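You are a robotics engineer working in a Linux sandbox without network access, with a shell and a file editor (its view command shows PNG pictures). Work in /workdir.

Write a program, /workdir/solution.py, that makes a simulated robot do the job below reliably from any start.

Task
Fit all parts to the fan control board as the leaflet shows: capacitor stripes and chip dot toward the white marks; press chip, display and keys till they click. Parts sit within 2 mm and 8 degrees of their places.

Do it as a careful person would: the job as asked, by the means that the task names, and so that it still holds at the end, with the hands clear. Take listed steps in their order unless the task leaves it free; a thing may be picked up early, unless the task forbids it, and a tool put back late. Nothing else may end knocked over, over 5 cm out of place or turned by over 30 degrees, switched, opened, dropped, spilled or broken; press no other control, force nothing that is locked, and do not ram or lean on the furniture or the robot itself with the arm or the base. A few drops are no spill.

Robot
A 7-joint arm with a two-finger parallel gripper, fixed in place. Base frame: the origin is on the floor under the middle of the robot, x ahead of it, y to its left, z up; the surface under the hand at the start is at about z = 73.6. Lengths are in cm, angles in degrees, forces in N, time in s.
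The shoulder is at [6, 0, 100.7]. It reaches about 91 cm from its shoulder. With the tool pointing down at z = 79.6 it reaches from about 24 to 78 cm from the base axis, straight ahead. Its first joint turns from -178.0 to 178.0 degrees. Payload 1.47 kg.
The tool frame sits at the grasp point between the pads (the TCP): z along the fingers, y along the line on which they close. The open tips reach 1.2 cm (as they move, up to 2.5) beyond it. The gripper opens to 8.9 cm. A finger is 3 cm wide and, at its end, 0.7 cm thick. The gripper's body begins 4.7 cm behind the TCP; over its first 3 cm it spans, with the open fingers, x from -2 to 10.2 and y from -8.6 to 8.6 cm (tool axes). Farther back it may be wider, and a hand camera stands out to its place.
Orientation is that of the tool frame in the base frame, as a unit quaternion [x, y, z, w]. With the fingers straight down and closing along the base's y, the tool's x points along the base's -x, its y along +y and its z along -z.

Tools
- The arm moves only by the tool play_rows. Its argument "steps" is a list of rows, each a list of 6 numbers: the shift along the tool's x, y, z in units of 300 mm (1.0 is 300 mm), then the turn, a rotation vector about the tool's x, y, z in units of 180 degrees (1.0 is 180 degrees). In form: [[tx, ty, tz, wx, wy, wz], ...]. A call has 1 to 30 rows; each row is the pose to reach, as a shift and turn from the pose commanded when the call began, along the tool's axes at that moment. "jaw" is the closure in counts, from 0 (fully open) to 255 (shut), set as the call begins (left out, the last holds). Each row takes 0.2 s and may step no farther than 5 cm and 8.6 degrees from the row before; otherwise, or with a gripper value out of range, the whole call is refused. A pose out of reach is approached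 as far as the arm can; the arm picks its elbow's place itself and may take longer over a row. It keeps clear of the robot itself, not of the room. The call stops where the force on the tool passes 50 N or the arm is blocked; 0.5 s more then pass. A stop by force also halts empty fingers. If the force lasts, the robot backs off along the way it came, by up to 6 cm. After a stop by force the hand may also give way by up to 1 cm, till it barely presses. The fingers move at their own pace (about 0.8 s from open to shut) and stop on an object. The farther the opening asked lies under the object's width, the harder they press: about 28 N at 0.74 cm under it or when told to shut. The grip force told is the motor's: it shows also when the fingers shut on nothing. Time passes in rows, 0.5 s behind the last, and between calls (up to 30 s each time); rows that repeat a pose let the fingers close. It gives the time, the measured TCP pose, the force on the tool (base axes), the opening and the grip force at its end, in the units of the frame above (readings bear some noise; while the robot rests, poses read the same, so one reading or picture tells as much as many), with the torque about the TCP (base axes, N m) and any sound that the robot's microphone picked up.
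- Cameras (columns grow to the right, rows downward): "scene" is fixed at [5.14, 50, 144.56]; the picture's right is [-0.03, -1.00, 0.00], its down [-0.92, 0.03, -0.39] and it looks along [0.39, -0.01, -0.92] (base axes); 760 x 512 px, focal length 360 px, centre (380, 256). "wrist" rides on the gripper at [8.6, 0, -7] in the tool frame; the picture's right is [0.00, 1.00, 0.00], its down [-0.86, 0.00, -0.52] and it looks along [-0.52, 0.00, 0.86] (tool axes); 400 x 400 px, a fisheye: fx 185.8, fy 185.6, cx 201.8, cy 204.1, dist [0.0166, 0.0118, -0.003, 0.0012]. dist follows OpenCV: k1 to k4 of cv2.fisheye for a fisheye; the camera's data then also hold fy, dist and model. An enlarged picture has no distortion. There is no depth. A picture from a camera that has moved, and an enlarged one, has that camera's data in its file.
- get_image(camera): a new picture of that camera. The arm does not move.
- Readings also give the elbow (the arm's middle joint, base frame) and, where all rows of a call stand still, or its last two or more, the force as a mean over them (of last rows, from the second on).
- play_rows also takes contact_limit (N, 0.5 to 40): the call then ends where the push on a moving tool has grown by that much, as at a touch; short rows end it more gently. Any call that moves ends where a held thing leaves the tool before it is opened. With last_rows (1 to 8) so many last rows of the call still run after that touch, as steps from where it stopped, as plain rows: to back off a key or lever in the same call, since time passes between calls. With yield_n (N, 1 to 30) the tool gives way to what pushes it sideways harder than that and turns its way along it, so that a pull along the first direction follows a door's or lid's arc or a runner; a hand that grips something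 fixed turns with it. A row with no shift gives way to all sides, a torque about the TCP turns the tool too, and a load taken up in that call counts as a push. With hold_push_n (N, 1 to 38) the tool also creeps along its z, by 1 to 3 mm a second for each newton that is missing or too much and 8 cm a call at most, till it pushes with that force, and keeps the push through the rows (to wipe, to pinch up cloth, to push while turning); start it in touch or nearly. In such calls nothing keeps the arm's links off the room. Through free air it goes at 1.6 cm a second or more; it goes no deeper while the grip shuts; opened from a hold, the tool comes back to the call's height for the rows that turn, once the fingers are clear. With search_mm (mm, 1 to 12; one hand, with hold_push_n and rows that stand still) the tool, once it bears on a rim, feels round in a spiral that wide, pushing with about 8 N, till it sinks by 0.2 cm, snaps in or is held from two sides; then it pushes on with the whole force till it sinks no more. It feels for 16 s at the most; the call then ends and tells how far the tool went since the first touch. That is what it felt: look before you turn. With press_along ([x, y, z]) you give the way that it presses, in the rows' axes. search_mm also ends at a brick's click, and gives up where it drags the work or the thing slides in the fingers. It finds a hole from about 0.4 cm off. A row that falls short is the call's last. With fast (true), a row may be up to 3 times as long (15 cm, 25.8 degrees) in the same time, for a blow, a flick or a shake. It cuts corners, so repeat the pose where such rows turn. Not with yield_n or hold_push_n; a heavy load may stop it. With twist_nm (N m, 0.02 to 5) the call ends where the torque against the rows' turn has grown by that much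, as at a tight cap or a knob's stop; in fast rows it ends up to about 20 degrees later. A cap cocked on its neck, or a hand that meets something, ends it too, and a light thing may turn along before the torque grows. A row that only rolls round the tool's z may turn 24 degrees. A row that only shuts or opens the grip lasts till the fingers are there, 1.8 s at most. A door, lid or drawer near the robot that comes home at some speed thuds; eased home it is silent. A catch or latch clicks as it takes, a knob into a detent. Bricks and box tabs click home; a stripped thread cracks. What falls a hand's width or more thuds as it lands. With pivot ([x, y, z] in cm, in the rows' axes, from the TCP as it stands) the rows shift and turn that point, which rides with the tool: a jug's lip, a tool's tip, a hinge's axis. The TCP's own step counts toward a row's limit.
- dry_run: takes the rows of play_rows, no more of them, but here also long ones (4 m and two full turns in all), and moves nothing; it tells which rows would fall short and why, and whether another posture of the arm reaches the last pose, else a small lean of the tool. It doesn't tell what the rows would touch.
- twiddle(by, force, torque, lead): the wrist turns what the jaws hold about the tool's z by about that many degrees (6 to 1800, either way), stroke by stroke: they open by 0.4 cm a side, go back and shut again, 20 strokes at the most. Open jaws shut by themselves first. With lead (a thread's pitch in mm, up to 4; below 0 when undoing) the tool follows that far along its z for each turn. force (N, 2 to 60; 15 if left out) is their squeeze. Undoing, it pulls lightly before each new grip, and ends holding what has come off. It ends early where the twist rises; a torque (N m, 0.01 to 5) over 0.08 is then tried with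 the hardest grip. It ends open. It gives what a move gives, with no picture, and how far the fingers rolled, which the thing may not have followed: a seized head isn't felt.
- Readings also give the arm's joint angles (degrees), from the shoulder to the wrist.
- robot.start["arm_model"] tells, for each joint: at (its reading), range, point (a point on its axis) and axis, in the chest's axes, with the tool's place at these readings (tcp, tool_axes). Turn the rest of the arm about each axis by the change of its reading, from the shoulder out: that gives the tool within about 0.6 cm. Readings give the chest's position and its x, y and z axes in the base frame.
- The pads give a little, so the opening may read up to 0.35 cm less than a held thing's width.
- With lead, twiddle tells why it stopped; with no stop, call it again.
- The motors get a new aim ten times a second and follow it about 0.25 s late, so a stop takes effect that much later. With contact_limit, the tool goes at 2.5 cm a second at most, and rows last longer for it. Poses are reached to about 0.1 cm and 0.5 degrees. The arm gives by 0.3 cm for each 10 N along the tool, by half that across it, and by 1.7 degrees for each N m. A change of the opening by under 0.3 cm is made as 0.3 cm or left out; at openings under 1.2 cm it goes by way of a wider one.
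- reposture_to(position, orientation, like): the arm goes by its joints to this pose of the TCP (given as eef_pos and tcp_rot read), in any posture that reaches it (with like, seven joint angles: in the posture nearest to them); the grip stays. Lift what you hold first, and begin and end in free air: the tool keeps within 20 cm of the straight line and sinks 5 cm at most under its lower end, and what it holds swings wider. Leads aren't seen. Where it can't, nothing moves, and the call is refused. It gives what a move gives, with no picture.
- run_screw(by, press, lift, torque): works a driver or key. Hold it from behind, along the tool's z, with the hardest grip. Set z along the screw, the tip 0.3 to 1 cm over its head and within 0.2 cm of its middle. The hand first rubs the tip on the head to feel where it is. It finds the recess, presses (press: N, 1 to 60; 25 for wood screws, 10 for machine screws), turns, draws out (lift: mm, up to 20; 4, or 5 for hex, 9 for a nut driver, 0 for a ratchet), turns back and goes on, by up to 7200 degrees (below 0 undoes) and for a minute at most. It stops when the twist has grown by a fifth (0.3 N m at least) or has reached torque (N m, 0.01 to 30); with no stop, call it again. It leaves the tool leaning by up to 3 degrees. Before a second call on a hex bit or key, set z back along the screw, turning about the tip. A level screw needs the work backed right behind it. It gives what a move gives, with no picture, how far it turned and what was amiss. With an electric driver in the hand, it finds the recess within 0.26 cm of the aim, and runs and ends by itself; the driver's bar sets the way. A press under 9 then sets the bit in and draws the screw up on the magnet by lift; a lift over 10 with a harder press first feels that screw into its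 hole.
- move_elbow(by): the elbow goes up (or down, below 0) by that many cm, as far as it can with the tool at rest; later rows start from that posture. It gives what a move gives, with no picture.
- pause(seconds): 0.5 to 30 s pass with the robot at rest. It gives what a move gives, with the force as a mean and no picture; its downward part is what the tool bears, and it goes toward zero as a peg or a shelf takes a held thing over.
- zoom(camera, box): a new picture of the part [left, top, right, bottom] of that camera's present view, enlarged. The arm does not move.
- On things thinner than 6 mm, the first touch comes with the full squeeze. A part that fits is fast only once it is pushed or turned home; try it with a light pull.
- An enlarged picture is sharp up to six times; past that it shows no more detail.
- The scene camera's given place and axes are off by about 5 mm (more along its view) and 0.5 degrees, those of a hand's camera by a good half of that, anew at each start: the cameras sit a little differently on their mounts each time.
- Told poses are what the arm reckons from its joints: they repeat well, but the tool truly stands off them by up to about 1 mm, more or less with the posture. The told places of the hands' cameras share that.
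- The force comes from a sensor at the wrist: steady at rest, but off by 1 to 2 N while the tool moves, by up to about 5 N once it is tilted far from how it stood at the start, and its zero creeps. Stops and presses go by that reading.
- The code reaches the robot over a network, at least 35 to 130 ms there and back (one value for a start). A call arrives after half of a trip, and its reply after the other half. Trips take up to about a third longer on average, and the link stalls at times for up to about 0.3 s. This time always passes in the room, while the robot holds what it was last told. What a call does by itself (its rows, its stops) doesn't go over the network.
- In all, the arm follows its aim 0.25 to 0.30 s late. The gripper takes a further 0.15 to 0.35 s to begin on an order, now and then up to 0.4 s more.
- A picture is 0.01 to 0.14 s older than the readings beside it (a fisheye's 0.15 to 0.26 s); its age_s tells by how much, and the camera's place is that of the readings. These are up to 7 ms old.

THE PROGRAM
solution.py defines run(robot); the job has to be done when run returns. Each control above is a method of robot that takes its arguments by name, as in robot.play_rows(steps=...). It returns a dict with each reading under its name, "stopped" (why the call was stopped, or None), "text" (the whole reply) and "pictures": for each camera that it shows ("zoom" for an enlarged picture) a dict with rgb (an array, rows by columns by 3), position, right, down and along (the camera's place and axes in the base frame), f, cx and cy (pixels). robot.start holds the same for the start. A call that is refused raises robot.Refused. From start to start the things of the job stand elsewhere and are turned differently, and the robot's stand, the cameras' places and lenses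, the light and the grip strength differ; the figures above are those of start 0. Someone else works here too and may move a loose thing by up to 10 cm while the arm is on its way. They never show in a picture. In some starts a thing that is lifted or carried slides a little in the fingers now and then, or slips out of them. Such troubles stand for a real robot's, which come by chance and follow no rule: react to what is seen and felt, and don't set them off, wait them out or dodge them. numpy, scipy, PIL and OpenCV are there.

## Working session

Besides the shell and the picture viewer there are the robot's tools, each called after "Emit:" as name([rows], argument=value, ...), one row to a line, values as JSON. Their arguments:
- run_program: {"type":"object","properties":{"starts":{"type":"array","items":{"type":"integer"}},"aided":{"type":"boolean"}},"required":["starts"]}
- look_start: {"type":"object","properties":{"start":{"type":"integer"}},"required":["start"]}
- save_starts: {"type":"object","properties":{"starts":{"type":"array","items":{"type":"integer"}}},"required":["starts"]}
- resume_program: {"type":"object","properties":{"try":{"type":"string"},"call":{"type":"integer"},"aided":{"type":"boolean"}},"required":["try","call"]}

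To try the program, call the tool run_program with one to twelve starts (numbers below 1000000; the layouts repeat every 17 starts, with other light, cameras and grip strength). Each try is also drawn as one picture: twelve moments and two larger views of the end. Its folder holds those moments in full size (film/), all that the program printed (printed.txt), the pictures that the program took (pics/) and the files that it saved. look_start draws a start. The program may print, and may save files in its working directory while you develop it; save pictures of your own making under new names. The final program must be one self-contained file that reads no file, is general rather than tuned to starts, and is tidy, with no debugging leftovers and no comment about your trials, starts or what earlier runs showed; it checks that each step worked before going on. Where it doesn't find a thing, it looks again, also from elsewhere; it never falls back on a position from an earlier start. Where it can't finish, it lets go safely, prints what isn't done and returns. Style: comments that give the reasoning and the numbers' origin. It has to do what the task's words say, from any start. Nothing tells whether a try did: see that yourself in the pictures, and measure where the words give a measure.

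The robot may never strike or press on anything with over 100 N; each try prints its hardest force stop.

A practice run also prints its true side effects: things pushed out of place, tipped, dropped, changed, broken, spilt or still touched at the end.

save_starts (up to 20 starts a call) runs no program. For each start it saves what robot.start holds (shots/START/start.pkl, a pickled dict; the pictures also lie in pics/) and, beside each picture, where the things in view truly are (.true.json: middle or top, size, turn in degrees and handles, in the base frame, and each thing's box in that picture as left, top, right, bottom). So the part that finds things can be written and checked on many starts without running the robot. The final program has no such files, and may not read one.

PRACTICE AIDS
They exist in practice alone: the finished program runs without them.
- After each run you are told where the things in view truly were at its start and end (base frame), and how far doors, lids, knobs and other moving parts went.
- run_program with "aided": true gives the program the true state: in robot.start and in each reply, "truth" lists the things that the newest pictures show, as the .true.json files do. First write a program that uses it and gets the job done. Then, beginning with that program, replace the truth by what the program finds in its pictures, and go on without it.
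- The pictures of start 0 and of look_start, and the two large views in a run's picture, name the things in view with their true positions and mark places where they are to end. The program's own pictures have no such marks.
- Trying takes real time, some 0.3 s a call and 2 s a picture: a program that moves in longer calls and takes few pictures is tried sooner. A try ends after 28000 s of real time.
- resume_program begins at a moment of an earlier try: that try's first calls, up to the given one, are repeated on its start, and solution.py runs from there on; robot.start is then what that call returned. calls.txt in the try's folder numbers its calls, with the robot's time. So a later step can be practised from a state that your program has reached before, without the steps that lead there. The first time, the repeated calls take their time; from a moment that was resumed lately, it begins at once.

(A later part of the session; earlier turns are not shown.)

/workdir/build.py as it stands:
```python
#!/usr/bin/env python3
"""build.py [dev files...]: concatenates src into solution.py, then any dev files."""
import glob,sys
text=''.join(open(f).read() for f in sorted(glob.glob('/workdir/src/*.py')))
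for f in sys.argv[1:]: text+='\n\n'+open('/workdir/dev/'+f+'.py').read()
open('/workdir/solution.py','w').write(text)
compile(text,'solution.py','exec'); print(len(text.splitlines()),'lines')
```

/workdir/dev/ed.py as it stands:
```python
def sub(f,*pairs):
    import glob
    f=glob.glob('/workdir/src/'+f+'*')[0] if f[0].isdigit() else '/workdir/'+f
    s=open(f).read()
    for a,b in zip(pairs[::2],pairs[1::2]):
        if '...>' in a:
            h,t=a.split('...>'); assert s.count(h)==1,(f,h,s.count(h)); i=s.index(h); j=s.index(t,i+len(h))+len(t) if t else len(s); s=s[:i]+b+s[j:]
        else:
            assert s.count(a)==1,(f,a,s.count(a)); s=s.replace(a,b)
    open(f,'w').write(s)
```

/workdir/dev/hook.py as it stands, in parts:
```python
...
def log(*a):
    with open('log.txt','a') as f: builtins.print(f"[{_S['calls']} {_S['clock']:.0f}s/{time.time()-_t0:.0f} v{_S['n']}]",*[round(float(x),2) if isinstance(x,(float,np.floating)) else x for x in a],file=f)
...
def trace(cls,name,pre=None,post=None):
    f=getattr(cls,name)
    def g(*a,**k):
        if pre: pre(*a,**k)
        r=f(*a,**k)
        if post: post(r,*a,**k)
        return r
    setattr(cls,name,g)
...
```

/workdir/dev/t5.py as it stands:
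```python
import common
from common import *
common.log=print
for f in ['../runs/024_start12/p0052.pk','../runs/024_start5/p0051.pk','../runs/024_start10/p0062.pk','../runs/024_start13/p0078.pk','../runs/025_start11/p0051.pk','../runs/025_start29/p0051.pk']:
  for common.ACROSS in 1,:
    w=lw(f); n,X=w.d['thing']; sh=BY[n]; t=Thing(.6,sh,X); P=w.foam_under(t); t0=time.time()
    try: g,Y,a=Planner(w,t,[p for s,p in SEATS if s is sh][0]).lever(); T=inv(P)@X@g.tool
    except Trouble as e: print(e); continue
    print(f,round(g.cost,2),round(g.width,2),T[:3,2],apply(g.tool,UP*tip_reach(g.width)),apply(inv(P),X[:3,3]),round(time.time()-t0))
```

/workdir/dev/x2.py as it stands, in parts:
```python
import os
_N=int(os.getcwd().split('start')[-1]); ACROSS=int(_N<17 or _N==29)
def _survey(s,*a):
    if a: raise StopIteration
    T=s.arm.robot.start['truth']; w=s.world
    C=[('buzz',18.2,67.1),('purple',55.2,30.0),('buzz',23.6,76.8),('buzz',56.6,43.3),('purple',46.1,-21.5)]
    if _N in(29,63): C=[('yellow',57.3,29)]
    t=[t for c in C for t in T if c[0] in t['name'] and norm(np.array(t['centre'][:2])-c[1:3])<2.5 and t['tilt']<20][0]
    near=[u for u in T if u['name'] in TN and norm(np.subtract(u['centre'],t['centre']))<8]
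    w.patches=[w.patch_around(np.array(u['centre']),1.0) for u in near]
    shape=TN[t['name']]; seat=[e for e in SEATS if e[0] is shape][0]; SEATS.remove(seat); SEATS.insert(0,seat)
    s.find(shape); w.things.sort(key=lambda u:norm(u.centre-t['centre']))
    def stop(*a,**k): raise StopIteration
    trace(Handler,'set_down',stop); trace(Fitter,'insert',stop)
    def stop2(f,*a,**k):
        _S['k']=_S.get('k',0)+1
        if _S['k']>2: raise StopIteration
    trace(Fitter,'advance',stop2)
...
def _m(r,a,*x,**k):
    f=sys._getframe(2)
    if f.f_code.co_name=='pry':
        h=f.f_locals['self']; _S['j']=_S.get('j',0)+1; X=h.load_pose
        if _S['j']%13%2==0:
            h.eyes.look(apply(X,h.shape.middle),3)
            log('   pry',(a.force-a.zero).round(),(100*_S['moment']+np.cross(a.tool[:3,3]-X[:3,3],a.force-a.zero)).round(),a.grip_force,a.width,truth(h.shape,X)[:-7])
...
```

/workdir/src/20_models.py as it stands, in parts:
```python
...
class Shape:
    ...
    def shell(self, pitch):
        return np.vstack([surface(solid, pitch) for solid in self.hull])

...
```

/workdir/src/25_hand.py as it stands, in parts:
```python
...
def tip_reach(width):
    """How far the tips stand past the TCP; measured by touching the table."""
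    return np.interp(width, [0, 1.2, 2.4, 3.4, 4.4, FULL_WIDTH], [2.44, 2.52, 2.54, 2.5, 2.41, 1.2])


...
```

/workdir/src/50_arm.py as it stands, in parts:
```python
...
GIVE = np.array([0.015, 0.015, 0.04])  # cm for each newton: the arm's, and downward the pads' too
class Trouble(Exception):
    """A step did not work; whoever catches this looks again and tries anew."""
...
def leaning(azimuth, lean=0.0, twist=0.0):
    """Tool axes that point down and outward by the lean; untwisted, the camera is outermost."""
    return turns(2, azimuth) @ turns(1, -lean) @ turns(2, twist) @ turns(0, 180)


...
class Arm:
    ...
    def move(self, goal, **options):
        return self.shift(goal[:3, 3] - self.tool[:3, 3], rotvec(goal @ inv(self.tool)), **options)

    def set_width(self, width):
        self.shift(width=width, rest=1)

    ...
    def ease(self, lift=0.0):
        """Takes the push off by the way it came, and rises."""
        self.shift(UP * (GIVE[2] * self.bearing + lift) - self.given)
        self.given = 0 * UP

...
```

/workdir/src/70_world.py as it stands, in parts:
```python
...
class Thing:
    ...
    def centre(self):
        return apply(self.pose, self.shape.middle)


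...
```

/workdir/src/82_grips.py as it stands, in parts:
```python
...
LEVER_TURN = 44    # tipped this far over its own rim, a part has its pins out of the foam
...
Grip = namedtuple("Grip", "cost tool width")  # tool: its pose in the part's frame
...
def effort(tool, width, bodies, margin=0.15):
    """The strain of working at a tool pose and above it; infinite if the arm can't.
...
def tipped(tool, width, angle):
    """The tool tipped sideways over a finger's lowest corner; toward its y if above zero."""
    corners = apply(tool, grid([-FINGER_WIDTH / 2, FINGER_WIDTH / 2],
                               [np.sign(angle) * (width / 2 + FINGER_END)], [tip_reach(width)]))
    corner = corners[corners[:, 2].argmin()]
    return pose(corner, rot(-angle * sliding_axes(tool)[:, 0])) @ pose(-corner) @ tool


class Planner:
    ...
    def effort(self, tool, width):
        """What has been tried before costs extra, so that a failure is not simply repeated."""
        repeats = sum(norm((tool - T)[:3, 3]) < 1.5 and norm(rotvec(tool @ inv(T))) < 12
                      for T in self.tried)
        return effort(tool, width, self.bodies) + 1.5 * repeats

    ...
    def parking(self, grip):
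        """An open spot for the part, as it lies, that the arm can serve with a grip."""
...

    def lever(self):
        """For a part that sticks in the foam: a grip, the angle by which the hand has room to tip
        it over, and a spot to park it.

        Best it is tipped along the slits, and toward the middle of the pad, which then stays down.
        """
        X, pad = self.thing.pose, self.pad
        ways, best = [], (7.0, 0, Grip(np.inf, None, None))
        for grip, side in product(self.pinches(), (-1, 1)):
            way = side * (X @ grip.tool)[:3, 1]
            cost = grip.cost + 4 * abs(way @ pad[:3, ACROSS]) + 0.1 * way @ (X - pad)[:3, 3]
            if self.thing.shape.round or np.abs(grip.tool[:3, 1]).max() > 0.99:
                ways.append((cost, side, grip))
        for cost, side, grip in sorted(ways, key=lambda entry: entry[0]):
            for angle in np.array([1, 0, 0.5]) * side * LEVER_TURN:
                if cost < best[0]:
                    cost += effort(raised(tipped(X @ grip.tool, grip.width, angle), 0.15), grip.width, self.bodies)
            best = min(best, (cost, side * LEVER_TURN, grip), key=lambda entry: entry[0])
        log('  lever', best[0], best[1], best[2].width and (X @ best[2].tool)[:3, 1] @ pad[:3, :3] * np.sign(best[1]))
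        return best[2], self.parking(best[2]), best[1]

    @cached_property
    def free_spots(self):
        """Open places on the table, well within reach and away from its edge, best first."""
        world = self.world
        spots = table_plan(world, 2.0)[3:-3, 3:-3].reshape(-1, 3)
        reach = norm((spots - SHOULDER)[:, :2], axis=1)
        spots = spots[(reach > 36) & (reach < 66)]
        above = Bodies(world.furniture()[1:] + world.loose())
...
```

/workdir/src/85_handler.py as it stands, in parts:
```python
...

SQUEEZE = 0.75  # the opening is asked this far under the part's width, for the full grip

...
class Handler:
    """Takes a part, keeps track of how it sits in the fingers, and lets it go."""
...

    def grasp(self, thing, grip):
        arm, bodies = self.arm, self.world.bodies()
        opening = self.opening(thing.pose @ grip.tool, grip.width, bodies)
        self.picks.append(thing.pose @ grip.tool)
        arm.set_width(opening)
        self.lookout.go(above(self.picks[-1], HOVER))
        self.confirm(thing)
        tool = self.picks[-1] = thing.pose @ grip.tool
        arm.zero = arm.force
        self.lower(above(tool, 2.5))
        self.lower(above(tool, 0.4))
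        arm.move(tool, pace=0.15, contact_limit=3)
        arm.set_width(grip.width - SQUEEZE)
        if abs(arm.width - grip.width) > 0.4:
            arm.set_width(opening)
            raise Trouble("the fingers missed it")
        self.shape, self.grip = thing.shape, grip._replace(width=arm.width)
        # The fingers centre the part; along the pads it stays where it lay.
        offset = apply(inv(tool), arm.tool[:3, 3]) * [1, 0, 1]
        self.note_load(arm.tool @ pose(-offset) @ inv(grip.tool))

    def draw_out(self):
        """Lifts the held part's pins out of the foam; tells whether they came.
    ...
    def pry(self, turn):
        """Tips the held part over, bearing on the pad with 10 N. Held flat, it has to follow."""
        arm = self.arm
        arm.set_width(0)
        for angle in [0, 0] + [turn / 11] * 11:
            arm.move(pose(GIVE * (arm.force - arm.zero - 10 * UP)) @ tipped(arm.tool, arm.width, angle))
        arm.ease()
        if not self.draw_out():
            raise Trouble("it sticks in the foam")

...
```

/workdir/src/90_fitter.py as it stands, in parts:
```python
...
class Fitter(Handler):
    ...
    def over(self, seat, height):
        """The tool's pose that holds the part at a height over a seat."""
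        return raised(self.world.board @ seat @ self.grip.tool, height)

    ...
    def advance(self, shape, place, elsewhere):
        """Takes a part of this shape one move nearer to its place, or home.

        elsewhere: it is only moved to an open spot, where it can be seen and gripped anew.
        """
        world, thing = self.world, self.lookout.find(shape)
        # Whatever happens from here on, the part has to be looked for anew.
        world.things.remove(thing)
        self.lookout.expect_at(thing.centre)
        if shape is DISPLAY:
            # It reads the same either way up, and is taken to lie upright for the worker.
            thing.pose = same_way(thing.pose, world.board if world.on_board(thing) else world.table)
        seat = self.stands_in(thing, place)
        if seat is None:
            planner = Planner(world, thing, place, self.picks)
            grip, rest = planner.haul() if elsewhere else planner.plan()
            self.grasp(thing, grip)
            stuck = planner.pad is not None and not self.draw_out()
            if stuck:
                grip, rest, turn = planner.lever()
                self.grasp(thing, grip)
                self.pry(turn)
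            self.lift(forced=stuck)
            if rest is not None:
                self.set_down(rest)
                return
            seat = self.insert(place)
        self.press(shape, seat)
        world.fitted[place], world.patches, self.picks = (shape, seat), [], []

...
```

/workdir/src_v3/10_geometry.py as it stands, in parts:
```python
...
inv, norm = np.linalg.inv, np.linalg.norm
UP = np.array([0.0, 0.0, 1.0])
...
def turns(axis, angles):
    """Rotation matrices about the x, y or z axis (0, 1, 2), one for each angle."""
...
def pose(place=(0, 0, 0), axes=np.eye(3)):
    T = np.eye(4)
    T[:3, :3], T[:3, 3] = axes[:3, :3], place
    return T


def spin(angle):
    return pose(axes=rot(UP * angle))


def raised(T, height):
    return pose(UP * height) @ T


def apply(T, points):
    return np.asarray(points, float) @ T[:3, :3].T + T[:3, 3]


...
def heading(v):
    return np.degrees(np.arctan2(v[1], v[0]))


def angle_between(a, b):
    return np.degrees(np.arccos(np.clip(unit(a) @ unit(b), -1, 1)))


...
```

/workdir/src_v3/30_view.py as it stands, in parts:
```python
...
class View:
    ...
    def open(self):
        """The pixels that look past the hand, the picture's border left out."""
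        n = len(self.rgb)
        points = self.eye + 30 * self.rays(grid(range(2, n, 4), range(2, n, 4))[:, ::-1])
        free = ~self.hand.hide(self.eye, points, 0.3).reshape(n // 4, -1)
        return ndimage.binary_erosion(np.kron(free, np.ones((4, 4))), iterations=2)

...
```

```bash
cd /workdir/dev; grep -n "def swing" -A6 ../src/10_geometry.py; cat > e4.py <<'E'
from ed import sub
sub('82','    def lever(self):...>        return best[2], self.parking(best[2]), best[1]\n','''    def lever(self):
        """For a part that sticks in the foam: a grip with the tips on the foam, the pose to set
        it down in, and the angle by which the hand has room to tip it over.

        Tipped along the slits and toward the middle of the pad, it moves the pad least.
        """
        shape, X, pad = self.thing.shape, self.thing.pose, self.pad
        best = (np.inf, Grip(np.inf, None, None), 0)
        for yaw, lean, twist, side in product(range(0, 360, 15 if shape.round else 90),
                                              range(0, 41, 10), (0, 180), (-1, 1)):
            axes = leaning(heading((pad if shape.round else X)[:3, 0]) + yaw, lean)
            width = np.ptp(apply(X, shape.shell(0.25)) @ axes[:, 1])
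            # A leaning finger bites deepest next to its lower corner.
            tool = (pose([*self.thing.centre[:2], self.floor + 0.5 * axes[2, 0]], axes)
                    @ pose([min(lean, 1), 0, -tip_reach(width)]) @ spin(twist))
            way = side * tool[:3, 1]
            cost = lean / 20 + 3 * abs(way @ pad[:3, 1]) + 0.1 * way @ (X - pad)[:3, 3]
            for angle in np.array([1, 0, 0.5]) * side * LEVER_TURN:
                if cost < best[0]:
                    cost += self.effort(raised(tipped(tool, width, angle), 0.15), width)
            best = min(best, (cost, Grip(cost, inv(X) @ tool, width), side * LEVER_TURN),
                       key=lambda entry: entry[0])
        _, grip, turn = best
        log('  lever', best[0], turn, grip.width and (X @ grip.tool)[:3, 1] @ pad[:3, :3] * np.sign(turn))
        direct = grip.width and self.thing.roll_known and any(
            effort(raised(seat @ grip.tool, 0.15), grip.width, self.bodies) < np.inf for seat in self.seats)
        return grip, None if direct else self.parking(grip), turn
''')
sub('85','def grasp(self, thing, grip):','def grasp(self, thing, grip, squeeze=SQUEEZE):','arm.set_width(grip.width - SQUEEZE)','arm.set_width(grip.width - squeeze)',
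'''        arm.set_width(0)
        for angle in [0, 0] + [turn / 11] * 11:
            arm.move(pose(GIVE * (arm.force - arm.zero - 10 * UP)) @ tipped(arm.tool, arm.width, angle))
''','''        for angle in [0] + [turn / 11] * 11:
            if arm.width > self.grip.width - 0.25:
                arm.move(pose(GIVE * (arm.force - arm.zero - 10 * UP)) @ tipped(arm.tool, arm.width, angle))
''','''SQUEEZE = 0.75  # the opening is asked this far under the part's width, for the full grip''','''SQUEEZE = 0.75  # the opening is asked this far under the part's width, which gives about 20 N''')
sub('90','''                self.grasp(thing, grip)
                self.pry''','''                self.grasp(thing, grip, squeeze=grip.width)
                self.pry''')
sub('45','''    # A drum's rounded rim...>else X
''','''    X = free if better and angle_between(free[2, :3], X[2, :3]) > 3 else X
    if shape.round and angle_between(X[:3, 2], UP) < 9:  # its rounded rim makes it seem to lean
        return pose(apply(X, shape.middle), turns(2, heading(X[:3, 0]))) @ pose(-shape.middle)
    return X
''')
sub('dev/x2.py',"_S['j']%13%2==0","_S['j']%12%3==1","[:-7]","","trace(Fitter,'insert',stop)","trace(Fitter,'press',stop)")
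E
python3 e4.py; python3 t5.py
```

```text
64:def swing(a, b):
65-    """The shortest turn, as a rotation vector, that takes direction a to b."""
66-    return unit(np.cross(a, b)) * angle_between(a, b)
67-
68-
69-def ring(angles):
70-    a = np.radians(angles)
  lever 2.7166660072134334 -44 [-0.707 -0.707 -0.   ]
../runs/024_start12/p0052.pk 2.72 1.78 [ 0.  0. -1.] [-0.003 -0.069  0.016] [-8.605  7.916  1.392] 0
  lever inf 0 None
no grip suits the buzzer
  lever inf 0 None
no grip suits the purple capacitor
  lever inf 0 None
no grip suits the purple capacitor
  lever inf 0 None
no grip suits the buzzer
  lever inf 0 None
no grip suits the yellow capacitor
```

```bash
cd /workdir/dev; sed -i 's/raised(tipped(tool, width, angle), 0.15)/raised(tipped(tool, width, angle), 0.3)/' ../src/82_grips.py; python3 t5.py; cd ..; python3 build.py hook x2
```

```text
  lever -0.284425935810443 44 [ 1. -0.  0.]
../runs/024_start12/p0052.pk -0.28 1.82 [ 0.  0. -1.] [-0.003 -0.069  0.016] [-8.605  7.916  1.392] 0
  lever 0.22951039790180988 44 [1. 0. 0.]
../runs/024_start5/p0051.pk 0.23 1.78 [ 0. -0. -1.] [-0.004 -0.049 -0.051] [-3.828  8.245  1.454] 0
  lever 0.4246035111317192 44 [ 1. -0. -0.]
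../runs/024_start10/p0062.pk 0.42 1.25 [-0. -0. -1.] [ 0.     0.    -0.004] [-2.267  3.179  1.404] 0
  lever 0.4134635664354976 44 [ 1.  0. -0.]
../runs/024_start13/p0078.pk 0.41 1.28 [-0.  0. -1.] [-0.014 -0.06   0.04 ] [-2.091  2.676  1.364] 0
  lever 1.9603381449385706 44 [1. 0. 0.]
../runs/025_start11/p0051.pk 1.96 1.76 [ 0.     0.5   -0.866] [0.605 0.623 0.776] [-4.517  8.671  1.364] 0
  lever 0.9610991626230796 -44 [-0.915 -0.404 -0.   ]
../runs/025_start29/p0051.pk 0.96 1.1 [ 0. -0. -1.] [-0.     0.    -0.131] [5.711 8.234 1.531] 0
2795 lines
```

Emit:
run_program(starts=[11,28,12,13], aided=true)

```text
start 11: the program ran to its end; ended at 223 s after 163 calls; force stops 0; side effects: none; picture: runs/027_start11/film.png
truly, at the start (base frame, cm): fan control board middle [39.4, 49.1, 76.1], turned -45.0 degrees; round buzzer middle [23.6, 76.8, 75.8], turned -135.0 degrees; terminal strip middle [15.3, 69.5, 76.0], turned -45.0 degrees; blue relay middle [19.1, 73.3, 76.0], turned -45.0 degrees; blue relay middle [22.8, 69.5, 76.0], turned -45.0 degrees; blue relay middle [26.6, 65.8, 76.0], turned -45.0 degrees; small purple capacitor middle [59.8, 32.4, 76.2], turned 135.0 degrees; small purple capacitor middle [63.6, 28.7, 76.2], turned -45.0 degrees; tall brown capacitor middle [54.7, 41.2, 74.9], turned 40.0 degrees; tall brown capacitor middle [56.1, 36.2, 76.5], turned 135.0 degrees; yellow filter capacitor middle [6.2, 78.4, 74.6], turned 106.0 degrees; copper choke middle [34.4, 66.0, 74.9], turned 83.0 degrees; finned board cooler middle [37.7, 26.3, 74.9], turned -58.0 degrees; grey motor capacitor middle [44.0, 32.6, 74.8], turned -46.0 degrees; small transformer middle [2.2, 72.2, 75.7], turned 17.0 degrees; long chip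 middle [22.8, 62.0, 75.5], turned -45.0 degrees
truly, at the end (base frame, cm): fan control board middle [39.4, 49.1, 76.1], turned -45.0 degrees; round buzzer middle [25.4, 80.1, 75.8], turned -122.0 degrees; terminal strip middle [18.9, 71.0, 76.0], turned -32.0 degrees; blue relay middle [21.7, 75.6, 76.0], turned -32.0 degrees; blue relay middle [26.2, 72.8, 76.0], turned -32.0 degrees; blue relay middle [30.7, 70.0, 76.0], turned -32.0 degrees; small purple capacitor middle [59.8, 32.4, 76.2], turned 135.0 degrees; small purple capacitor middle [63.6, 28.7, 76.2], turned -45.0 degrees; tall brown capacitor middle [54.7, 41.2, 74.9], turned 40.0 degrees; tall brown capacitor middle [56.1, 36.2, 76.5], turned 135.0 degrees; yellow filter capacitor middle [6.2, 78.4, 74.6], turned 106.0 degrees; copper choke middle [34.4, 66.0, 74.9], turned 83.0 degrees; finned board cooler middle [37.7, 26.3, 74.9], turned -58.0 degrees; grey motor capacitor middle [44.0, 32.6, 74.8], turned -46.0 degrees; small transformer middle [2.2, 72.2, 75.7], turned 17.0 degrees; long chip middle [27.9, 65.5, 75.5], turned -32.0 degrees
buzzer: it slipped out of the fingers
buzzer: it slipped out of the fingers
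CRASH

start 28: the program ran to its end; ended at 211 s after 163 calls; force stops 0; side effects: none; picture: runs/027_start28/film.png
truly, at the start (base frame, cm): fan control board middle [39.4, 49.1, 76.1], turned -45.0 degrees; round buzzer middle [23.6, 76.8, 75.8], turned -135.0 degrees; terminal strip middle [15.3, 69.5, 76.0], turned -45.0 degrees; blue relay middle [19.1, 73.3, 76.0], turned -45.0 degrees; blue relay middle [22.8, 69.5, 76.0], turned -45.0 degrees; blue relay middle [26.6, 65.8, 76.0], turned -45.0 degrees; small purple capacitor middle [59.8, 32.4, 76.2], turned 135.0 degrees; small purple capacitor middle [63.6, 28.7, 76.2], turned -45.0 degrees; tall brown capacitor middle [54.7, 41.2, 74.9], turned 40.0 degrees; tall brown capacitor middle [56.1, 36.2, 76.5], turned 135.0 degrees; yellow filter capacitor middle [6.2, 78.4, 74.6], turned 106.0 degrees; copper choke middle [34.4, 66.0, 74.8], turned 83.0 degrees; finned board cooler middle [37.7, 26.3, 74.9], turned -58.0 degrees; grey motor capacitor middle [44.0, 32.6, 74.8], turned -46.0 degrees; small transformer middle [2.2, 72.2, 75.7], turned 17.0 degrees; long chip middle [22.8, 62.0, 75.5], turned -45.0 degrees
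truly, at the end (base frame, cm): fan control board middle [39.4, 49.1, 76.1], turned -45.0 degrees; round buzzer middle [25.2, 80.1, 75.8], turned -122.0 degrees; blue relay middle [26.1, 72.9, 76.0], turned -32.0 degrees; blue relay middle [30.6, 70.1, 76.0], turned -32.0 degrees; small purple capacitor middle [59.8, 32.4, 76.2], turned 135.0 degrees; small purple capacitor middle [63.6, 28.7, 76.2], turned -45.0 degrees; tall brown capacitor middle [54.7, 41.2, 74.9], turned 40.0 degrees; tall brown capacitor middle [56.1, 36.2, 76.5], turned 135.0 degrees; yellow filter capacitor middle [6.2, 78.4, 74.6], turned 106.0 degrees; copper choke middle [34.4, 66.0, 74.8], turned 83.0 degrees; finned board cooler middle [37.7, 26.3, 74.9], turned -58.0 degrees; grey motor capacitor middle [44.0, 32.6, 74.8], turned -46.0 degrees; small transformer middle [2.2, 72.2, 75.7], turned 17.0 degrees; long chip middle [27.8, 65.5, 75.5], turned -32.0 degrees; two-digit display middle [23.3, 68.3, 75.7], turned -31.0 degrees; red key cap middle [25.6, 44.4, 74.6], turned -37.0 degrees
buzzer: it slipped out of the fingers
buzzer: it slipped out of the fingers
CRASH

start 12: the program ran to its end; ended at 162 s after 119 calls; force stops 0; side effects: cb buzzer is still touched; picture: runs/027_start12/film.png
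truly, at the start (base frame, cm): fan control board middle [52.6, 8.4, 76.2], turned -96.0 degrees; round buzzer middle [56.6, 43.3, 75.9], turned 112.0 degrees; terminal strip middle [45.9, 39.7, 76.1], turned -87.0 degrees; blue relay middle [51.3, 39.9, 76.1], turned -87.0 degrees; blue relay middle [51.6, 34.7, 76.1], turned -87.0 degrees; blue relay middle [51.9, 29.4, 76.1], turned -87.0 degrees; small purple capacitor middle [54.2, -17.7, 76.3], turned 93.0 degrees; small purple capacitor middle [54.5, -23.0, 76.3], turned -87.0 degrees; tall brown capacitor middle [54.9, -30.6, 75.0], turned -28.0 degrees; tall brown capacitor middle [54.0, -12.4, 76.6], turned 93.0 degrees; yellow filter capacitor middle [57.3, 29.0, 76.4], turned 25.0 degrees; copper choke middle [51.6, 48.0, 75.0], turned 86.0 degrees; finned board cooler middle [70.8, -21.1, 75.0], turned -28.0 degrees; grey motor capacitor middle [45.9, -32.1, 74.9], turned 148.0 degrees; small transformer middle [64.0, 39.5, 75.8], turned -152.0 degrees; long chip middle [46.5, 29.1, 75.6], turned -87.0 degrees
truly, at the end (base frame, cm): fan control board middle [52.6, 8.4, 76.2], turned -96.0 degrees; round buzzer middle [56.4, 42.9, 81.3], turned 123.0 degrees; terminal strip middle [45.8, 39.6, 76.1], turned -87.0 degrees; blue relay middle [51.2, 39.9, 76.1], turned -87.0 degrees; blue relay middle [51.5, 34.6, 76.1], turned -87.0 degrees; blue relay middle [51.8, 29.3, 76.1], turned -87.0 degrees; small purple capacitor middle [54.2, -17.7, 76.3], turned 93.0 degrees; tall brown capacitor middle [54.9, -30.6, 75.0], turned -28.0 degrees; tall brown capacitor middle [54.0, -12.4, 76.6], turned 93.0 degrees; yellow filter capacitor middle [57.2, 29.0, 76.4], turned 26.0 degrees; copper choke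 middle [51.6, 48.0, 75.0], turned 86.0 degrees; finned board cooler middle [70.8, -21.1, 75.0], turned -28.0 degrees; grey motor capacitor middle [45.9, -32.1, 74.9], turned 148.0 degrees; small transformer middle [64.0, 39.5, 75.8], turned -152.0 degrees; long chip middle [46.4, 29.0, 75.6], turned -87.0 degrees; two-digit display middle [46.1, 34.3, 75.8], turned -87.0 degrees
CRASH

start 13: the program ran to its end; ended at 183 s after 137 calls; force stops 0; side effects: cb small can is still touched; picture: runs/027_start13/film.png
truly, at the start (base frame, cm): fan control board middle [47.1, 2.3, 76.9], turned -104.0 degrees; round buzzer middle [38.4, 42.8, 75.6], turned -99.0 degrees; terminal strip middle [42.5, 34.5, 76.8], turned -92.0 degrees; blue relay middle [47.9, 34.3, 76.8], turned -92.0 degrees; blue relay middle [47.8, 29.0, 76.8], turned -92.0 degrees; blue relay middle [47.6, 23.7, 76.8], turned -92.0 degrees; small purple capacitor middle [46.1, -21.5, 77.0], turned -58.0 degrees; small purple capacitor middle [45.9, -28.7, 77.0], turned -92.0 degrees; tall brown capacitor middle [39.0, -33.4, 75.7], turned -3.0 degrees; tall brown capacitor middle [46.2, -18.1, 77.3], turned 88.0 degrees; yellow filter capacitor middle [60.3, 34.5, 75.4], turned -74.0 degrees; copper choke middle [43.0, 42.4, 75.6], turned 86.0 degrees; finned board cooler middle [51.2, -35.8, 75.7], turned -30.0 degrees; grey motor capacitor middle [31.6, -2.9, 75.6], turned -19.0 degrees; small transformer middle [55.3, 43.1, 76.5], turned -16.0 degrees; long chip middle [42.2, 23.9, 76.3], turned -92.0 degrees
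truly, at the end (base frame, cm): fan control board middle [44.1, 2.3, 76.9], turned -105.0 degrees; round buzzer middle [38.4, 42.8, 75.6], turned -99.0 degrees; terminal strip middle [42.5, 34.5, 76.8], turned -92.0 degrees; blue relay middle [47.9, 34.3, 76.8], turned -92.0 degrees; blue relay middle [47.8, 29.0, 76.8], turned -92.0 degrees; blue relay middle [47.6, 23.7, 76.8], turned -92.0 degrees; small purple capacitor middle [45.7, -22.3, 82.4], turned -53.0 degrees; small purple capacitor middle [45.1, -28.8, 77.0], turned -98.0 degrees; tall brown capacitor middle [39.0, -33.4, 75.7], turned -3.0 degrees; tall brown capacitor middle [46.2, -18.3, 77.3], turned 84.0 degrees; yellow filter capacitor middle [60.3, 34.5, 75.4], turned -74.0 degrees; copper choke middle [43.0, 42.4, 75.6], turned 86.0 degrees; finned board cooler middle [51.2, -35.8, 75.7], turned -30.0 degrees; grey motor capacitor middle [31.6, -2.9, 75.6], turned -19.0 degrees; small transformer middle [55.3, 43.1, 76.5], turned -16.0 degrees; long chip middle [42.2, 23.9, 76.3], turned -92.0 degrees
Looking around: the board is not where it was seen
CRASH
```

```bash
cd /workdir; for s in 11 28 12 13; do echo "== $s"; sed -n '/=====/,$p' runs/027_start$s/log.txt | grep -v '^  \|^$\|board True\|confirm\| top \|eased\|Traceback\|StopIt\| id \|end\|=====' | cut -d']' -f2- | cut -c1-110 | head -24; done
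```

```text
== 11
   plan r79 t0 -> t25 [19.98 45.26 74.59] c1.6 w1.6 lean20/5 tip[0.  0.9 0.7] y[ 1. -0.  0.]
   draw False -0.05
   lever 1.93 44 [1. 0. 0.]
   plan r79 t0 -> t0 [20.2  45.39 74.62] c1.9 w1.7 lean30/30 tip[0.6 0.7 0.7] y[ 0.77 -0.64 -0.  ]
    pry [-0. -0.  5.] [-14.   6.  -1.] 27.7 1.67 T[ 0.03  0.02 -0.1 ] tilt 0/0 yaw -118
    pry [-1. -1.  8.] [-25.  -6.  -1.] 27.5 1.72 T[ 0.2   0.25 -0.25] tilt 5/12 yaw -119
     play_rows heard None stopped stopped in row 3: the held thing left the tool; the commanded pose is now th
   draw True 0.28
 PRINT buzzer: it slipped out of the fingers
   plan r81 t0 -> t25 [19.98 45.52 74.59] c3.0 w1.6 lean35/30 tip[-0.9  0.5  1.2] y[0.5  0.87 0.  ]
   draw False -0.03
   lever 1.85 -44 [1. 0. 0.]
   plan r81 t0 -> t0 [20.2  45.39 74.62] c1.9 w1.7 lean30/30 tip[-0.8  0.3  0.8] y[-0.37 -0.93  0.  ]
    pry [-0. -1.  5.] [-18.   7.   1.] 28.1 1.67 T[-0.12 -0.06 -0.03] tilt 0/0 yaw -10
    pry [-1. -1.  9.] [-37.  -6.  -4.] 27.3 1.72 T[ 0.06  0.02 -0.23] tilt 5/12 yaw -10
     play_rows heard None stopped stopped in row 1: the held thing left the tool; the commanded pose is now th
    pry [-0.  0.  1.] [-20.   2.  -0.] 20.9 0.0 T[ 0.64  1.72 -0.09] tilt 0/23 yaw -7
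   draw True 0.11
 PRINT buzzer: it slipped out of the fingers
== 28
   plan r79 t0 -> t25 [21.27 44.48 74.52] c2.3 w1.6 lean25/19 tip[-0.6  0.6  0.8] y[-0.71 -0.71 -0.  ]
   draw False 0.17
   lever 1.98 44 [1. 0. 0.]
   plan r79 t0 -> t0 [21.43 44.29 74.55] c2.0 w1.7 lean30/30 tip[-0.7  0.5  0.8] y[0.53 0.85 0.  ]
    pry [-0. -0.  5.] [-20.   8.  -4.] 28.0 1.68 T[0.07 0.02 0.  ] tilt 0/0 yaw -34
    pry [-0. -1.  8.] [-29. -15.  -0.] 27.8 1.77 T[ 0.22  0.05 -0.24] tilt 2/12 yaw -31
     play_rows heard None stopped stopped in row 3: the held thing left the tool; the commanded pose is now th
    pry [ 1. -0.  1.] [-20.   9.   4.] 20.4 0.0 T[ 0.52  1.77 -0.02] tilt 0/24 yaw -25
   draw True 0.12
 PRINT buzzer: it slipped out of the fingers
   plan r80 t0 -> t25 [21.34 44.05 74.52] c1.7 w1.6 lean25/0 tip[0.  0.9 0.8] y[ 1. -0.  0.]
   draw False -0.06
   lever 1.89 44 [1. 0. 0.]
   plan r81 t0 -> t0 [21.43 44.29 74.55] c1.9 w1.7 lean30/30 tip[0.6 0.7 0.8] y[ 0.77 -0.64 -0.  ]
    pry [-0. -1.  8.] [-24.  -4.  -2.] 28.1 1.71 T[ 0.21  0.07 -0.02] tilt 4/8 yaw -118
    pry [-0. -2.  8.] [-29.   6.   2.] 21.3 0.0 T[ 0.72  1.59 -0.35] tilt 0/20 yaw -119
     play_rows heard None stopped stopped in row 1: the held thing left the tool; the commanded pose is now th
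   draw True 0.13
 PRINT buzzer: it slipped out of the fingers
== 12
   plan r67 t0 -> t25 [42.14 50.94 74.66] c1.3 w1.6 lean0/25 tip[ 0.  -0.3  0.2] y[ 1. -0.  0.]
   draw False 0.14
   lever -0.3 44 [ 1. -0.  0.]
   plan r67 t0 -> t0 [42.36 50.81 74.69] c-0.3 w1.7 lean0/0 tip[-0. -0.  0.] y[ 0.26  0.96 -0.  ]
    pry [-1. -1.  5.] [-1.  7. -1.] 27.9 1.71 T[ 0.03 -0.06 -0.04] tilt 3/0 yaw -80
    pry [-2. -1.  8.] [-14.  13.   0.] 27.6 1.71 T[ 0.06 -0.03 -0.03] tilt 10/12 yaw -80
    pry [-2. -1. 11.] [-20.  15.  -4.] 27.9 1.71 T[ 0.09  0.01 -0.2 ] tilt 21/24 yaw -77
    pry [-0.  0. 11.] [-22.  18.   3.] 27.3 1.77 T[ 0.07  0.08 -0.21] tilt 31/36 yaw -74
   draw True 0.03
   load [ 0.01  0.01 -0.29] [ 0.  1. -0.] w 1.71 28.4 sup 0.77 T[ 0.08 -0.01 -0.05] tilt 40/43 yaw -69
== 13
   plan r46 t0 -> seat c1.1 w1.2 lean0/0 tip[-0.   0.   0.3] y[0.71 0.71 0.  ]
     play_rows heard None stopped stopped in row 5: the held thing left the tool; the commanded pose is now th
   draw False -0.01
   lever 1.87 44 [ 0.87 -0.5  -0.  ]
   plan r46 t0 -> t0 [ 45.43 -41.77  75.37] c1.9 w1.2 lean0/0 tip[-0. -0.  0.] y[ 0.46 -0.89  0.  ]
    pry [1. 1. 8.] [ 0. 23.  0.] 27.4 1.24 T[-0.02  0.11  0.15] tilt 0/0 yaw -7
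    pry [-1.  0. 10.] [-6. 26. -6.] 28.1 1.24 T[-0.    0.02 -0.03] tilt 13/12 yaw -4
    pry [-0. -0. 10.] [12. 19. -4.] 27.8 1.24 T[-0.04  0.12 -0.03] tilt 26/24 yaw -4
    pry [ 2. -1.  9.] [-9. 12.  6.] 28.3 1.24 T[-0.06  0.13 -0.07] tilt 37/36 yaw -3
   draw True -0.04
   load [-0.02  0.   -0.09] [ 0. -8.  0.] w 1.24 27.1 sup 0.73 T[ 0.02  0.01 -0.03] tilt 45/44 yaw -6
```

```bash
cd /workdir/dev; cat > e5.py <<'E'
from ed import sub
sub('82','range(0, 41, 10), (0, 180), (-1, 1)):','range(0, 46, 5), (0, 180), (-1, 1)):','self.floor + 0.5 * axes[2, 0]','self.floor + (1.5 - OFF) * axes[2, 0]','min(lean, 1)','min(lean, OFF)',
'cost = lean / 20 + 3 * abs(way @ pad[:3, 1]) + 0.1 * way @ (X - pad)[:3, 3]','cost = lean / 20 + 30 * norm(way @ pad[:3, :2] - WAY)')
sub('dev/x2.py',"ACROSS=int(_N<17 or _N==29)","WAY,OFF={11:((0,-1),1.15),28:((.87,-.5),1.15),45:((-.87,.5),1.15),62:((.5,-.87),1.15),79:((.87,-.5),.3),96:((.87,-.5),.6)}[_N]","_S['k']>2","_S['k']>1","_S['j']%12%3==1","_S['j']%2==1")
open('x2.py','a').write('''
def pry(self,turn):
    arm=self.arm; side=-np.sign(arm.tool[2,0]); c=np.array([side*1.5,0,tip_reach(arm.width)])
    for angle in [0]+[side*3]*10:
        arm.move(pose(GIVE * (arm.force - arm.zero - 5 * UP)) @ arm.tool@pose(c,turns(1,-angle))@pose(-c))
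    arm.ease()
    if not self.draw_out(): raise Trouble('sticks')
if _N==79: Handler.pry=pry
''')
E
cp ../src/82_grips.py /tmp/82_keep.py; python3 e5.py; cd ..; python3 build.py hook x2
```

```text
2803 lines
```

Emit:
run_program(starts=[11,28,45,62,79,96], aided=true)

```text
start 11: the program ran to its end; ended at 153 s after 117 calls; force stops 0; side effects: none; picture: runs/028_start11/film.png
truly, at the start (base frame, cm): fan control board middle [39.4, 49.1, 76.1], turned -45.0 degrees; round buzzer middle [23.6, 76.8, 75.8], turned -135.0 degrees; terminal strip middle [15.3, 69.5, 76.0], turned -45.0 degrees; blue relay middle [19.1, 73.3, 76.0], turned -45.0 degrees; blue relay middle [22.8, 69.5, 76.0], turned -45.0 degrees; blue relay middle [26.6, 65.8, 76.0], turned -45.0 degrees; small purple capacitor middle [59.8, 32.4, 76.2], turned 135.0 degrees; small purple capacitor middle [63.6, 28.7, 76.2], turned -45.0 degrees; tall brown capacitor middle [54.7, 41.2, 74.9], turned 40.0 degrees; tall brown capacitor middle [56.1, 36.2, 76.5], turned 135.0 degrees; yellow filter capacitor middle [6.2, 78.4, 74.6], turned 106.0 degrees; copper choke middle [34.4, 66.0, 74.9], turned 83.0 degrees; finned board cooler middle [37.7, 26.3, 74.9], turned -58.0 degrees; grey motor capacitor middle [44.0, 32.6, 74.8], turned -46.0 degrees; small transformer middle [2.2, 72.2, 75.7], turned 17.0 degrees; long chip middle [22.8, 62.0, 75.5], turned -45.0 degrees
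truly, at the end (base frame, cm): fan control board middle [39.4, 49.1, 76.1], turned -45.0 degrees; round buzzer middle [24.2, 78.5, 75.8], turned -125.0 degrees; terminal strip middle [17.4, 69.7, 76.0], turned -35.0 degrees; blue relay middle [20.5, 74.1, 76.0], turned -35.0 degrees; blue relay middle [24.7, 71.2, 76.0], turned -35.0 degrees; blue relay middle [29.1, 68.2, 76.0], turned -35.0 degrees; small purple capacitor middle [59.8, 32.4, 76.2], turned 135.0 degrees; small purple capacitor middle [63.6, 28.7, 76.2], turned -45.0 degrees; tall brown capacitor middle [54.7, 41.2, 74.9], turned 40.0 degrees; tall brown capacitor middle [56.1, 36.2, 76.5], turned 135.0 degrees; yellow filter capacitor middle [6.2, 78.4, 74.6], turned 106.0 degrees; copper choke middle [34.4, 66.0, 74.9], turned 83.0 degrees; finned board cooler middle [37.7, 26.3, 74.9], turned -58.0 degrees; grey motor capacitor middle [44.0, 32.6, 74.8], turned -46.0 degrees; long chip middle [26.0, 63.8, 75.5], turned -35.0 degrees; two-digit display middle [21.7, 66.7, 75.7], turned -35.0 degrees
buzzer: it slipped out of the fingers
CRASH

start 28: the program ran to its end; ended at 140 s after 117 calls; force stops 0; side effects: none; picture: runs/028_start28/film.png
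truly, at the start (base frame, cm): fan control board middle [39.4, 49.1, 76.1], turned -45.0 degrees; round buzzer middle [23.6, 76.8, 75.8], turned -135.0 degrees; terminal strip middle [15.3, 69.5, 76.0], turned -45.0 degrees; blue relay middle [19.1, 73.3, 76.0], turned -45.0 degrees; blue relay middle [22.8, 69.5, 76.0], turned -45.0 degrees; blue relay middle [26.6, 65.8, 76.0], turned -45.0 degrees; small purple capacitor middle [59.8, 32.4, 76.2], turned 135.0 degrees; small purple capacitor middle [63.6, 28.7, 76.2], turned -45.0 degrees; tall brown capacitor middle [54.7, 41.2, 74.9], turned 40.0 degrees; tall brown capacitor middle [56.1, 36.2, 76.5], turned 135.0 degrees; yellow filter capacitor middle [6.2, 78.4, 74.6], turned 106.0 degrees; copper choke middle [34.4, 66.0, 74.8], turned 83.0 degrees; finned board cooler middle [37.7, 26.3, 74.9], turned -58.0 degrees; grey motor capacitor middle [44.0, 32.6, 74.8], turned -46.0 degrees; small transformer middle [2.2, 72.2, 75.7], turned 17.0 degrees; long chip middle [22.8, 62.0, 75.5], turned -45.0 degrees
truly, at the end (base frame, cm): fan control board middle [39.4, 49.1, 76.1], turned -45.0 degrees; round buzzer middle [24.8, 78.0, 75.8], turned -124.0 degrees; blue relay middle [20.9, 73.8, 76.0], turned -34.0 degrees; blue relay middle [25.3, 70.7, 76.0], turned -34.0 degrees; blue relay middle [29.7, 67.8, 76.0], turned -35.0 degrees; small purple capacitor middle [59.8, 32.4, 76.2], turned 135.0 degrees; small purple capacitor middle [63.6, 28.7, 76.2], turned -45.0 degrees; tall brown capacitor middle [54.7, 41.2, 74.9], turned 40.0 degrees; tall brown capacitor middle [56.1, 36.2, 76.5], turned 135.0 degrees; yellow filter capacitor middle [6.2, 78.4, 74.6], turned 106.0 degrees; copper choke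 middle [34.5, 66.1, 74.8], turned 82.0 degrees; finned board cooler middle [37.7, 26.3, 74.9], turned -58.0 degrees; grey motor capacitor middle [44.0, 32.6, 74.8], turned -46.0 degrees; small transformer middle [2.2, 72.2, 75.7], turned 17.0 degrees; long chip middle [26.6, 63.4, 75.5], turned -34.0 degrees; two-digit display middle [22.3, 66.4, 75.7], turned -35.0 degrees
buzzer: it slipped out of the fingers
CRASH

start 45: the program ran to its end; ended at 136 s after 114 calls; force stops 0; side effects: none; picture: runs/028_start45/film.png
truly, at the start (base frame, cm): fan control board middle [39.4, 49.1, 75.3], turned -45.0 degrees; round buzzer middle [23.6, 76.8, 75.1], turned -135.0 degrees; terminal strip middle [15.3, 69.5, 75.2], turned -45.0 degrees; blue relay middle [19.1, 73.3, 75.2], turned -45.0 degrees; blue relay middle [22.8, 69.5, 75.2], turned -45.0 degrees; blue relay middle [26.6, 65.8, 75.2], turned -45.0 degrees; small purple capacitor middle [59.8, 32.4, 75.5], turned 135.0 degrees; small purple capacitor middle [63.6, 28.7, 75.5], turned -45.0 degrees; tall brown capacitor middle [54.7, 41.2, 74.1], turned 40.0 degrees; tall brown capacitor middle [56.1, 36.2, 75.8], turned 135.0 degrees; yellow filter capacitor middle [6.2, 78.4, 73.9], turned 106.0 degrees; copper choke middle [34.4, 66.0, 74.1], turned 83.0 degrees; finned board cooler middle [37.7, 26.3, 74.1], turned -58.0 degrees; grey motor capacitor middle [44.0, 32.6, 74.0], turned -46.0 degrees; small transformer middle [2.2, 72.2, 75.0], turned 17.0 degrees; long chip middle [22.8, 62.0, 74.8], turned -45.0 degrees
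truly, at the end (base frame, cm): fan control board middle [39.4, 49.1, 75.3], turned -45.0 degrees; round buzzer middle [24.5, 78.4, 75.1], turned -132.0 degrees; terminal strip middle [16.7, 70.5, 75.2], turned -42.0 degrees; blue relay middle [20.2, 74.6, 75.2], turned -42.0 degrees; blue relay middle [24.2, 71.1, 75.2], turned -41.0 degrees; blue relay middle [28.1, 67.6, 75.2], turned -41.0 degrees; small purple capacitor middle [59.8, 32.4, 75.5], turned 135.0 degrees; small purple capacitor middle [63.6, 28.7, 75.5], turned -45.0 degrees; tall brown capacitor middle [54.7, 41.2, 74.1], turned 40.0 degrees; tall brown capacitor middle [56.1, 36.2, 75.8], turned 135.0 degrees; yellow filter capacitor middle [6.2, 78.4, 73.9], turned 106.0 degrees; copper choke middle [34.4, 66.0, 74.1], turned 83.0 degrees; finned board cooler middle [37.7, 26.3, 74.1], turned -58.0 degrees; grey motor capacitor middle [44.0, 32.6, 74.0], turned -46.0 degrees; small transformer middle [2.2, 72.2, 75.0], turned 17.0 degrees; long chip middle [24.6, 63.5, 74.8], turned -41.0 degrees
buzzer: it slipped out of the fingers
CRASH

start 62: the program ran to its end; ended at 154 s after 115 calls; force stops 0; side effects: none; picture: runs/028_start62/film.png
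truly, at the start (base frame, cm): fan control board middle [39.4, 49.1, 75.7], turned -45.0 degrees; round buzzer middle [23.6, 76.8, 75.4], turned -135.0 degrees; terminal strip middle [15.3, 69.5, 75.6], turned -45.0 degrees; blue relay middle [19.1, 73.3, 75.6], turned -45.0 degrees; blue relay middle [22.8, 69.5, 75.6], turned -45.0 degrees; blue relay middle [26.6, 65.8, 75.6], turned -45.0 degrees; small purple capacitor middle [59.8, 32.4, 75.8], turned 135.0 degrees; small purple capacitor middle [63.6, 28.7, 75.8], turned -45.0 degrees; tall brown capacitor middle [54.7, 41.2, 74.5], turned 40.0 degrees; tall brown capacitor middle [56.1, 36.2, 76.1], turned 135.0 degrees; yellow filter capacitor middle [6.2, 78.4, 74.2], turned 106.0 degrees; copper choke middle [34.4, 66.0, 74.4], turned 83.0 degrees; finned board cooler middle [37.7, 26.3, 74.5], turned -58.0 degrees; grey motor capacitor middle [44.0, 32.6, 74.4], turned -46.0 degrees; small transformer middle [2.2, 72.2, 75.3], turned 17.0 degrees; long chip middle [22.8, 62.0, 75.1], turned -45.0 degrees
truly, at the end (base frame, cm): fan control board middle [39.4, 49.1, 75.7], turned -45.0 degrees; round buzzer middle [24.3, 78.3, 75.4], turned -123.0 degrees; terminal strip middle [17.7, 69.4, 75.6], turned -33.0 degrees; blue relay middle [20.6, 73.9, 75.6], turned -33.0 degrees; blue relay middle [25.1, 71.0, 75.6], turned -33.0 degrees; blue relay middle [29.5, 68.1, 75.6], turned -33.0 degrees; small purple capacitor middle [59.8, 32.4, 75.8], turned 135.0 degrees; small purple capacitor middle [63.6, 28.7, 75.8], turned -45.0 degrees; tall brown capacitor middle [54.7, 41.2, 74.5], turned 40.0 degrees; tall brown capacitor middle [56.1, 36.2, 76.1], turned 135.0 degrees; yellow filter capacitor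 middle [6.2, 78.4, 74.2], turned 106.0 degrees; copper choke middle [34.4, 66.0, 74.4], turned 83.0 degrees; finned board cooler middle [37.7, 26.3, 74.5], turned -58.0 degrees; grey motor capacitor middle [44.0, 32.6, 74.4], turned -46.0 degrees; small transformer middle [2.2, 72.2, 75.3], turned 17.0 degrees; long chip middle [26.5, 63.6, 75.1], turned -33.0 degrees
buzzer: it slipped out of the fingers
CRASH

start 79: the program ran to its end; ended at 160 s after 124 calls; force stops 0; side effects: none; picture: runs/028_start79/film.png
truly, at the start (base frame, cm): fan control board middle [39.4, 49.1, 76.3], turned -45.0 degrees; round buzzer middle [23.6, 76.8, 76.0], turned -135.0 degrees; terminal strip middle [15.3, 69.5, 76.2], turned -45.0 degrees; blue relay middle [19.1, 73.3, 76.2], turned -45.0 degrees; blue relay middle [22.8, 69.5, 76.2], turned -45.0 degrees; blue relay middle [26.6, 65.8, 76.2], turned -45.0 degrees; small purple capacitor middle [59.8, 32.4, 76.4], turned 135.0 degrees; small purple capacitor middle [63.6, 28.7, 76.4], turned -45.0 degrees; tall brown capacitor middle [54.7, 41.2, 75.1], turned 40.0 degrees; tall brown capacitor middle [56.1, 36.2, 76.7], turned 135.0 degrees; yellow filter capacitor middle [6.2, 78.4, 74.8], turned 106.0 degrees; copper choke middle [34.4, 66.0, 75.0], turned 83.0 degrees; finned board cooler middle [37.7, 26.3, 75.1], turned -58.0 degrees; grey motor capacitor middle [44.0, 32.6, 75.0], turned -46.0 degrees; small transformer middle [2.2, 72.2, 75.9], turned 17.0 degrees; long chip middle [22.8, 62.0, 75.7], turned -45.0 degrees
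truly, at the end (base frame, cm): fan control board middle [39.4, 49.1, 76.3], turned -45.0 degrees; round buzzer middle [24.2, 77.1, 76.0], turned -125.0 degrees; terminal strip middle [17.2, 68.5, 76.2], turned -35.0 degrees; blue relay middle [20.3, 72.9, 76.2], turned -35.0 degrees; blue relay middle [24.7, 69.9, 76.2], turned -35.0 degrees; blue relay middle [29.0, 66.8, 76.2], turned -35.0 degrees; small purple capacitor middle [59.8, 32.4, 76.4], turned 135.0 degrees; small purple capacitor middle [63.6, 28.7, 76.4], turned -45.0 degrees; tall brown capacitor middle [54.7, 41.2, 75.1], turned 40.0 degrees; tall brown capacitor middle [56.1, 36.2, 76.7], turned 135.0 degrees; yellow filter capacitor middle [6.2, 78.4, 74.8], turned 106.0 degrees; copper choke middle [34.4, 66.0, 75.0], turned 83.0 degrees; finned board cooler middle [37.7, 26.3, 75.1], turned -58.0 degrees; grey motor capacitor middle [44.0, 32.6, 75.0], turned -46.0 degrees; long chip middle [25.8, 62.4, 75.7], turned -35.0 degrees; two-digit display middle [21.5, 65.4, 75.9], turned -35.0 degrees
buzzer: sticks
CRASH

start 96: the program ran to its end; ended at 142 s after 113 calls; force stops 0; side effects: none; picture: runs/028_start96/film.png
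truly, at the start (base frame, cm): fan control board middle [39.4, 49.1, 76.2], turned -45.0 degrees; round buzzer middle [23.6, 76.8, 75.9], turned -135.0 degrees; terminal strip middle [15.3, 69.5, 76.1], turned -45.0 degrees; blue relay middle [19.1, 73.3, 76.1], turned -45.0 degrees; blue relay middle [22.8, 69.5, 76.1], turned -45.0 degrees; blue relay middle [26.6, 65.8, 76.1], turned -45.0 degrees; small purple capacitor middle [59.8, 32.4, 76.3], turned 135.0 degrees; small purple capacitor middle [63.6, 28.7, 76.3], turned -45.0 degrees; tall brown capacitor middle [54.7, 41.2, 75.0], turned 40.0 degrees; tall brown capacitor middle [56.1, 36.2, 76.6], turned 135.0 degrees; yellow filter capacitor middle [6.2, 78.4, 74.7], turned 106.0 degrees; copper choke middle [34.4, 66.0, 74.9], turned 83.0 degrees; finned board cooler middle [37.7, 26.3, 75.0], turned -58.0 degrees; grey motor capacitor middle [44.0, 32.6, 74.9], turned -46.0 degrees; small transformer middle [2.2, 72.2, 75.8], turned 17.0 degrees; long chip middle [22.8, 62.0, 75.6], turned -45.0 degrees
truly, at the end (base frame, cm): fan control board middle [39.4, 49.1, 76.2], turned -45.0 degrees; round buzzer middle [24.4, 78.5, 75.9], turned -123.0 degrees; blue relay middle [20.6, 74.1, 76.1], turned -33.0 degrees; blue relay middle [25.1, 71.2, 76.1], turned -33.0 degrees; blue relay middle [29.5, 68.3, 76.1], turned -33.0 degrees; small purple capacitor middle [59.8, 32.4, 76.3], turned 135.0 degrees; small purple capacitor middle [63.6, 28.7, 76.3], turned -45.0 degrees; tall brown capacitor middle [54.7, 41.2, 75.0], turned 40.0 degrees; tall brown capacitor middle [56.1, 36.2, 76.6], turned 135.0 degrees; copper choke middle [34.4, 66.0, 74.9], turned 83.0 degrees; finned board cooler middle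 [37.7, 26.3, 75.0], turned -58.0 degrees; grey motor capacitor middle [44.0, 32.6, 74.9], turned -46.0 degrees; long chip middle [26.6, 63.9, 75.6], turned -33.0 degrees; two-digit display middle [22.1, 66.7, 75.8], turned -33.0 degrees; red key cap middle [25.6, 44.4, 74.7], turned -37.0 degrees; cream key cap middle [52.3, 32.4, 76.1], turned -45.0 degrees
buzzer: it slipped out of the fingers
CRASH
```

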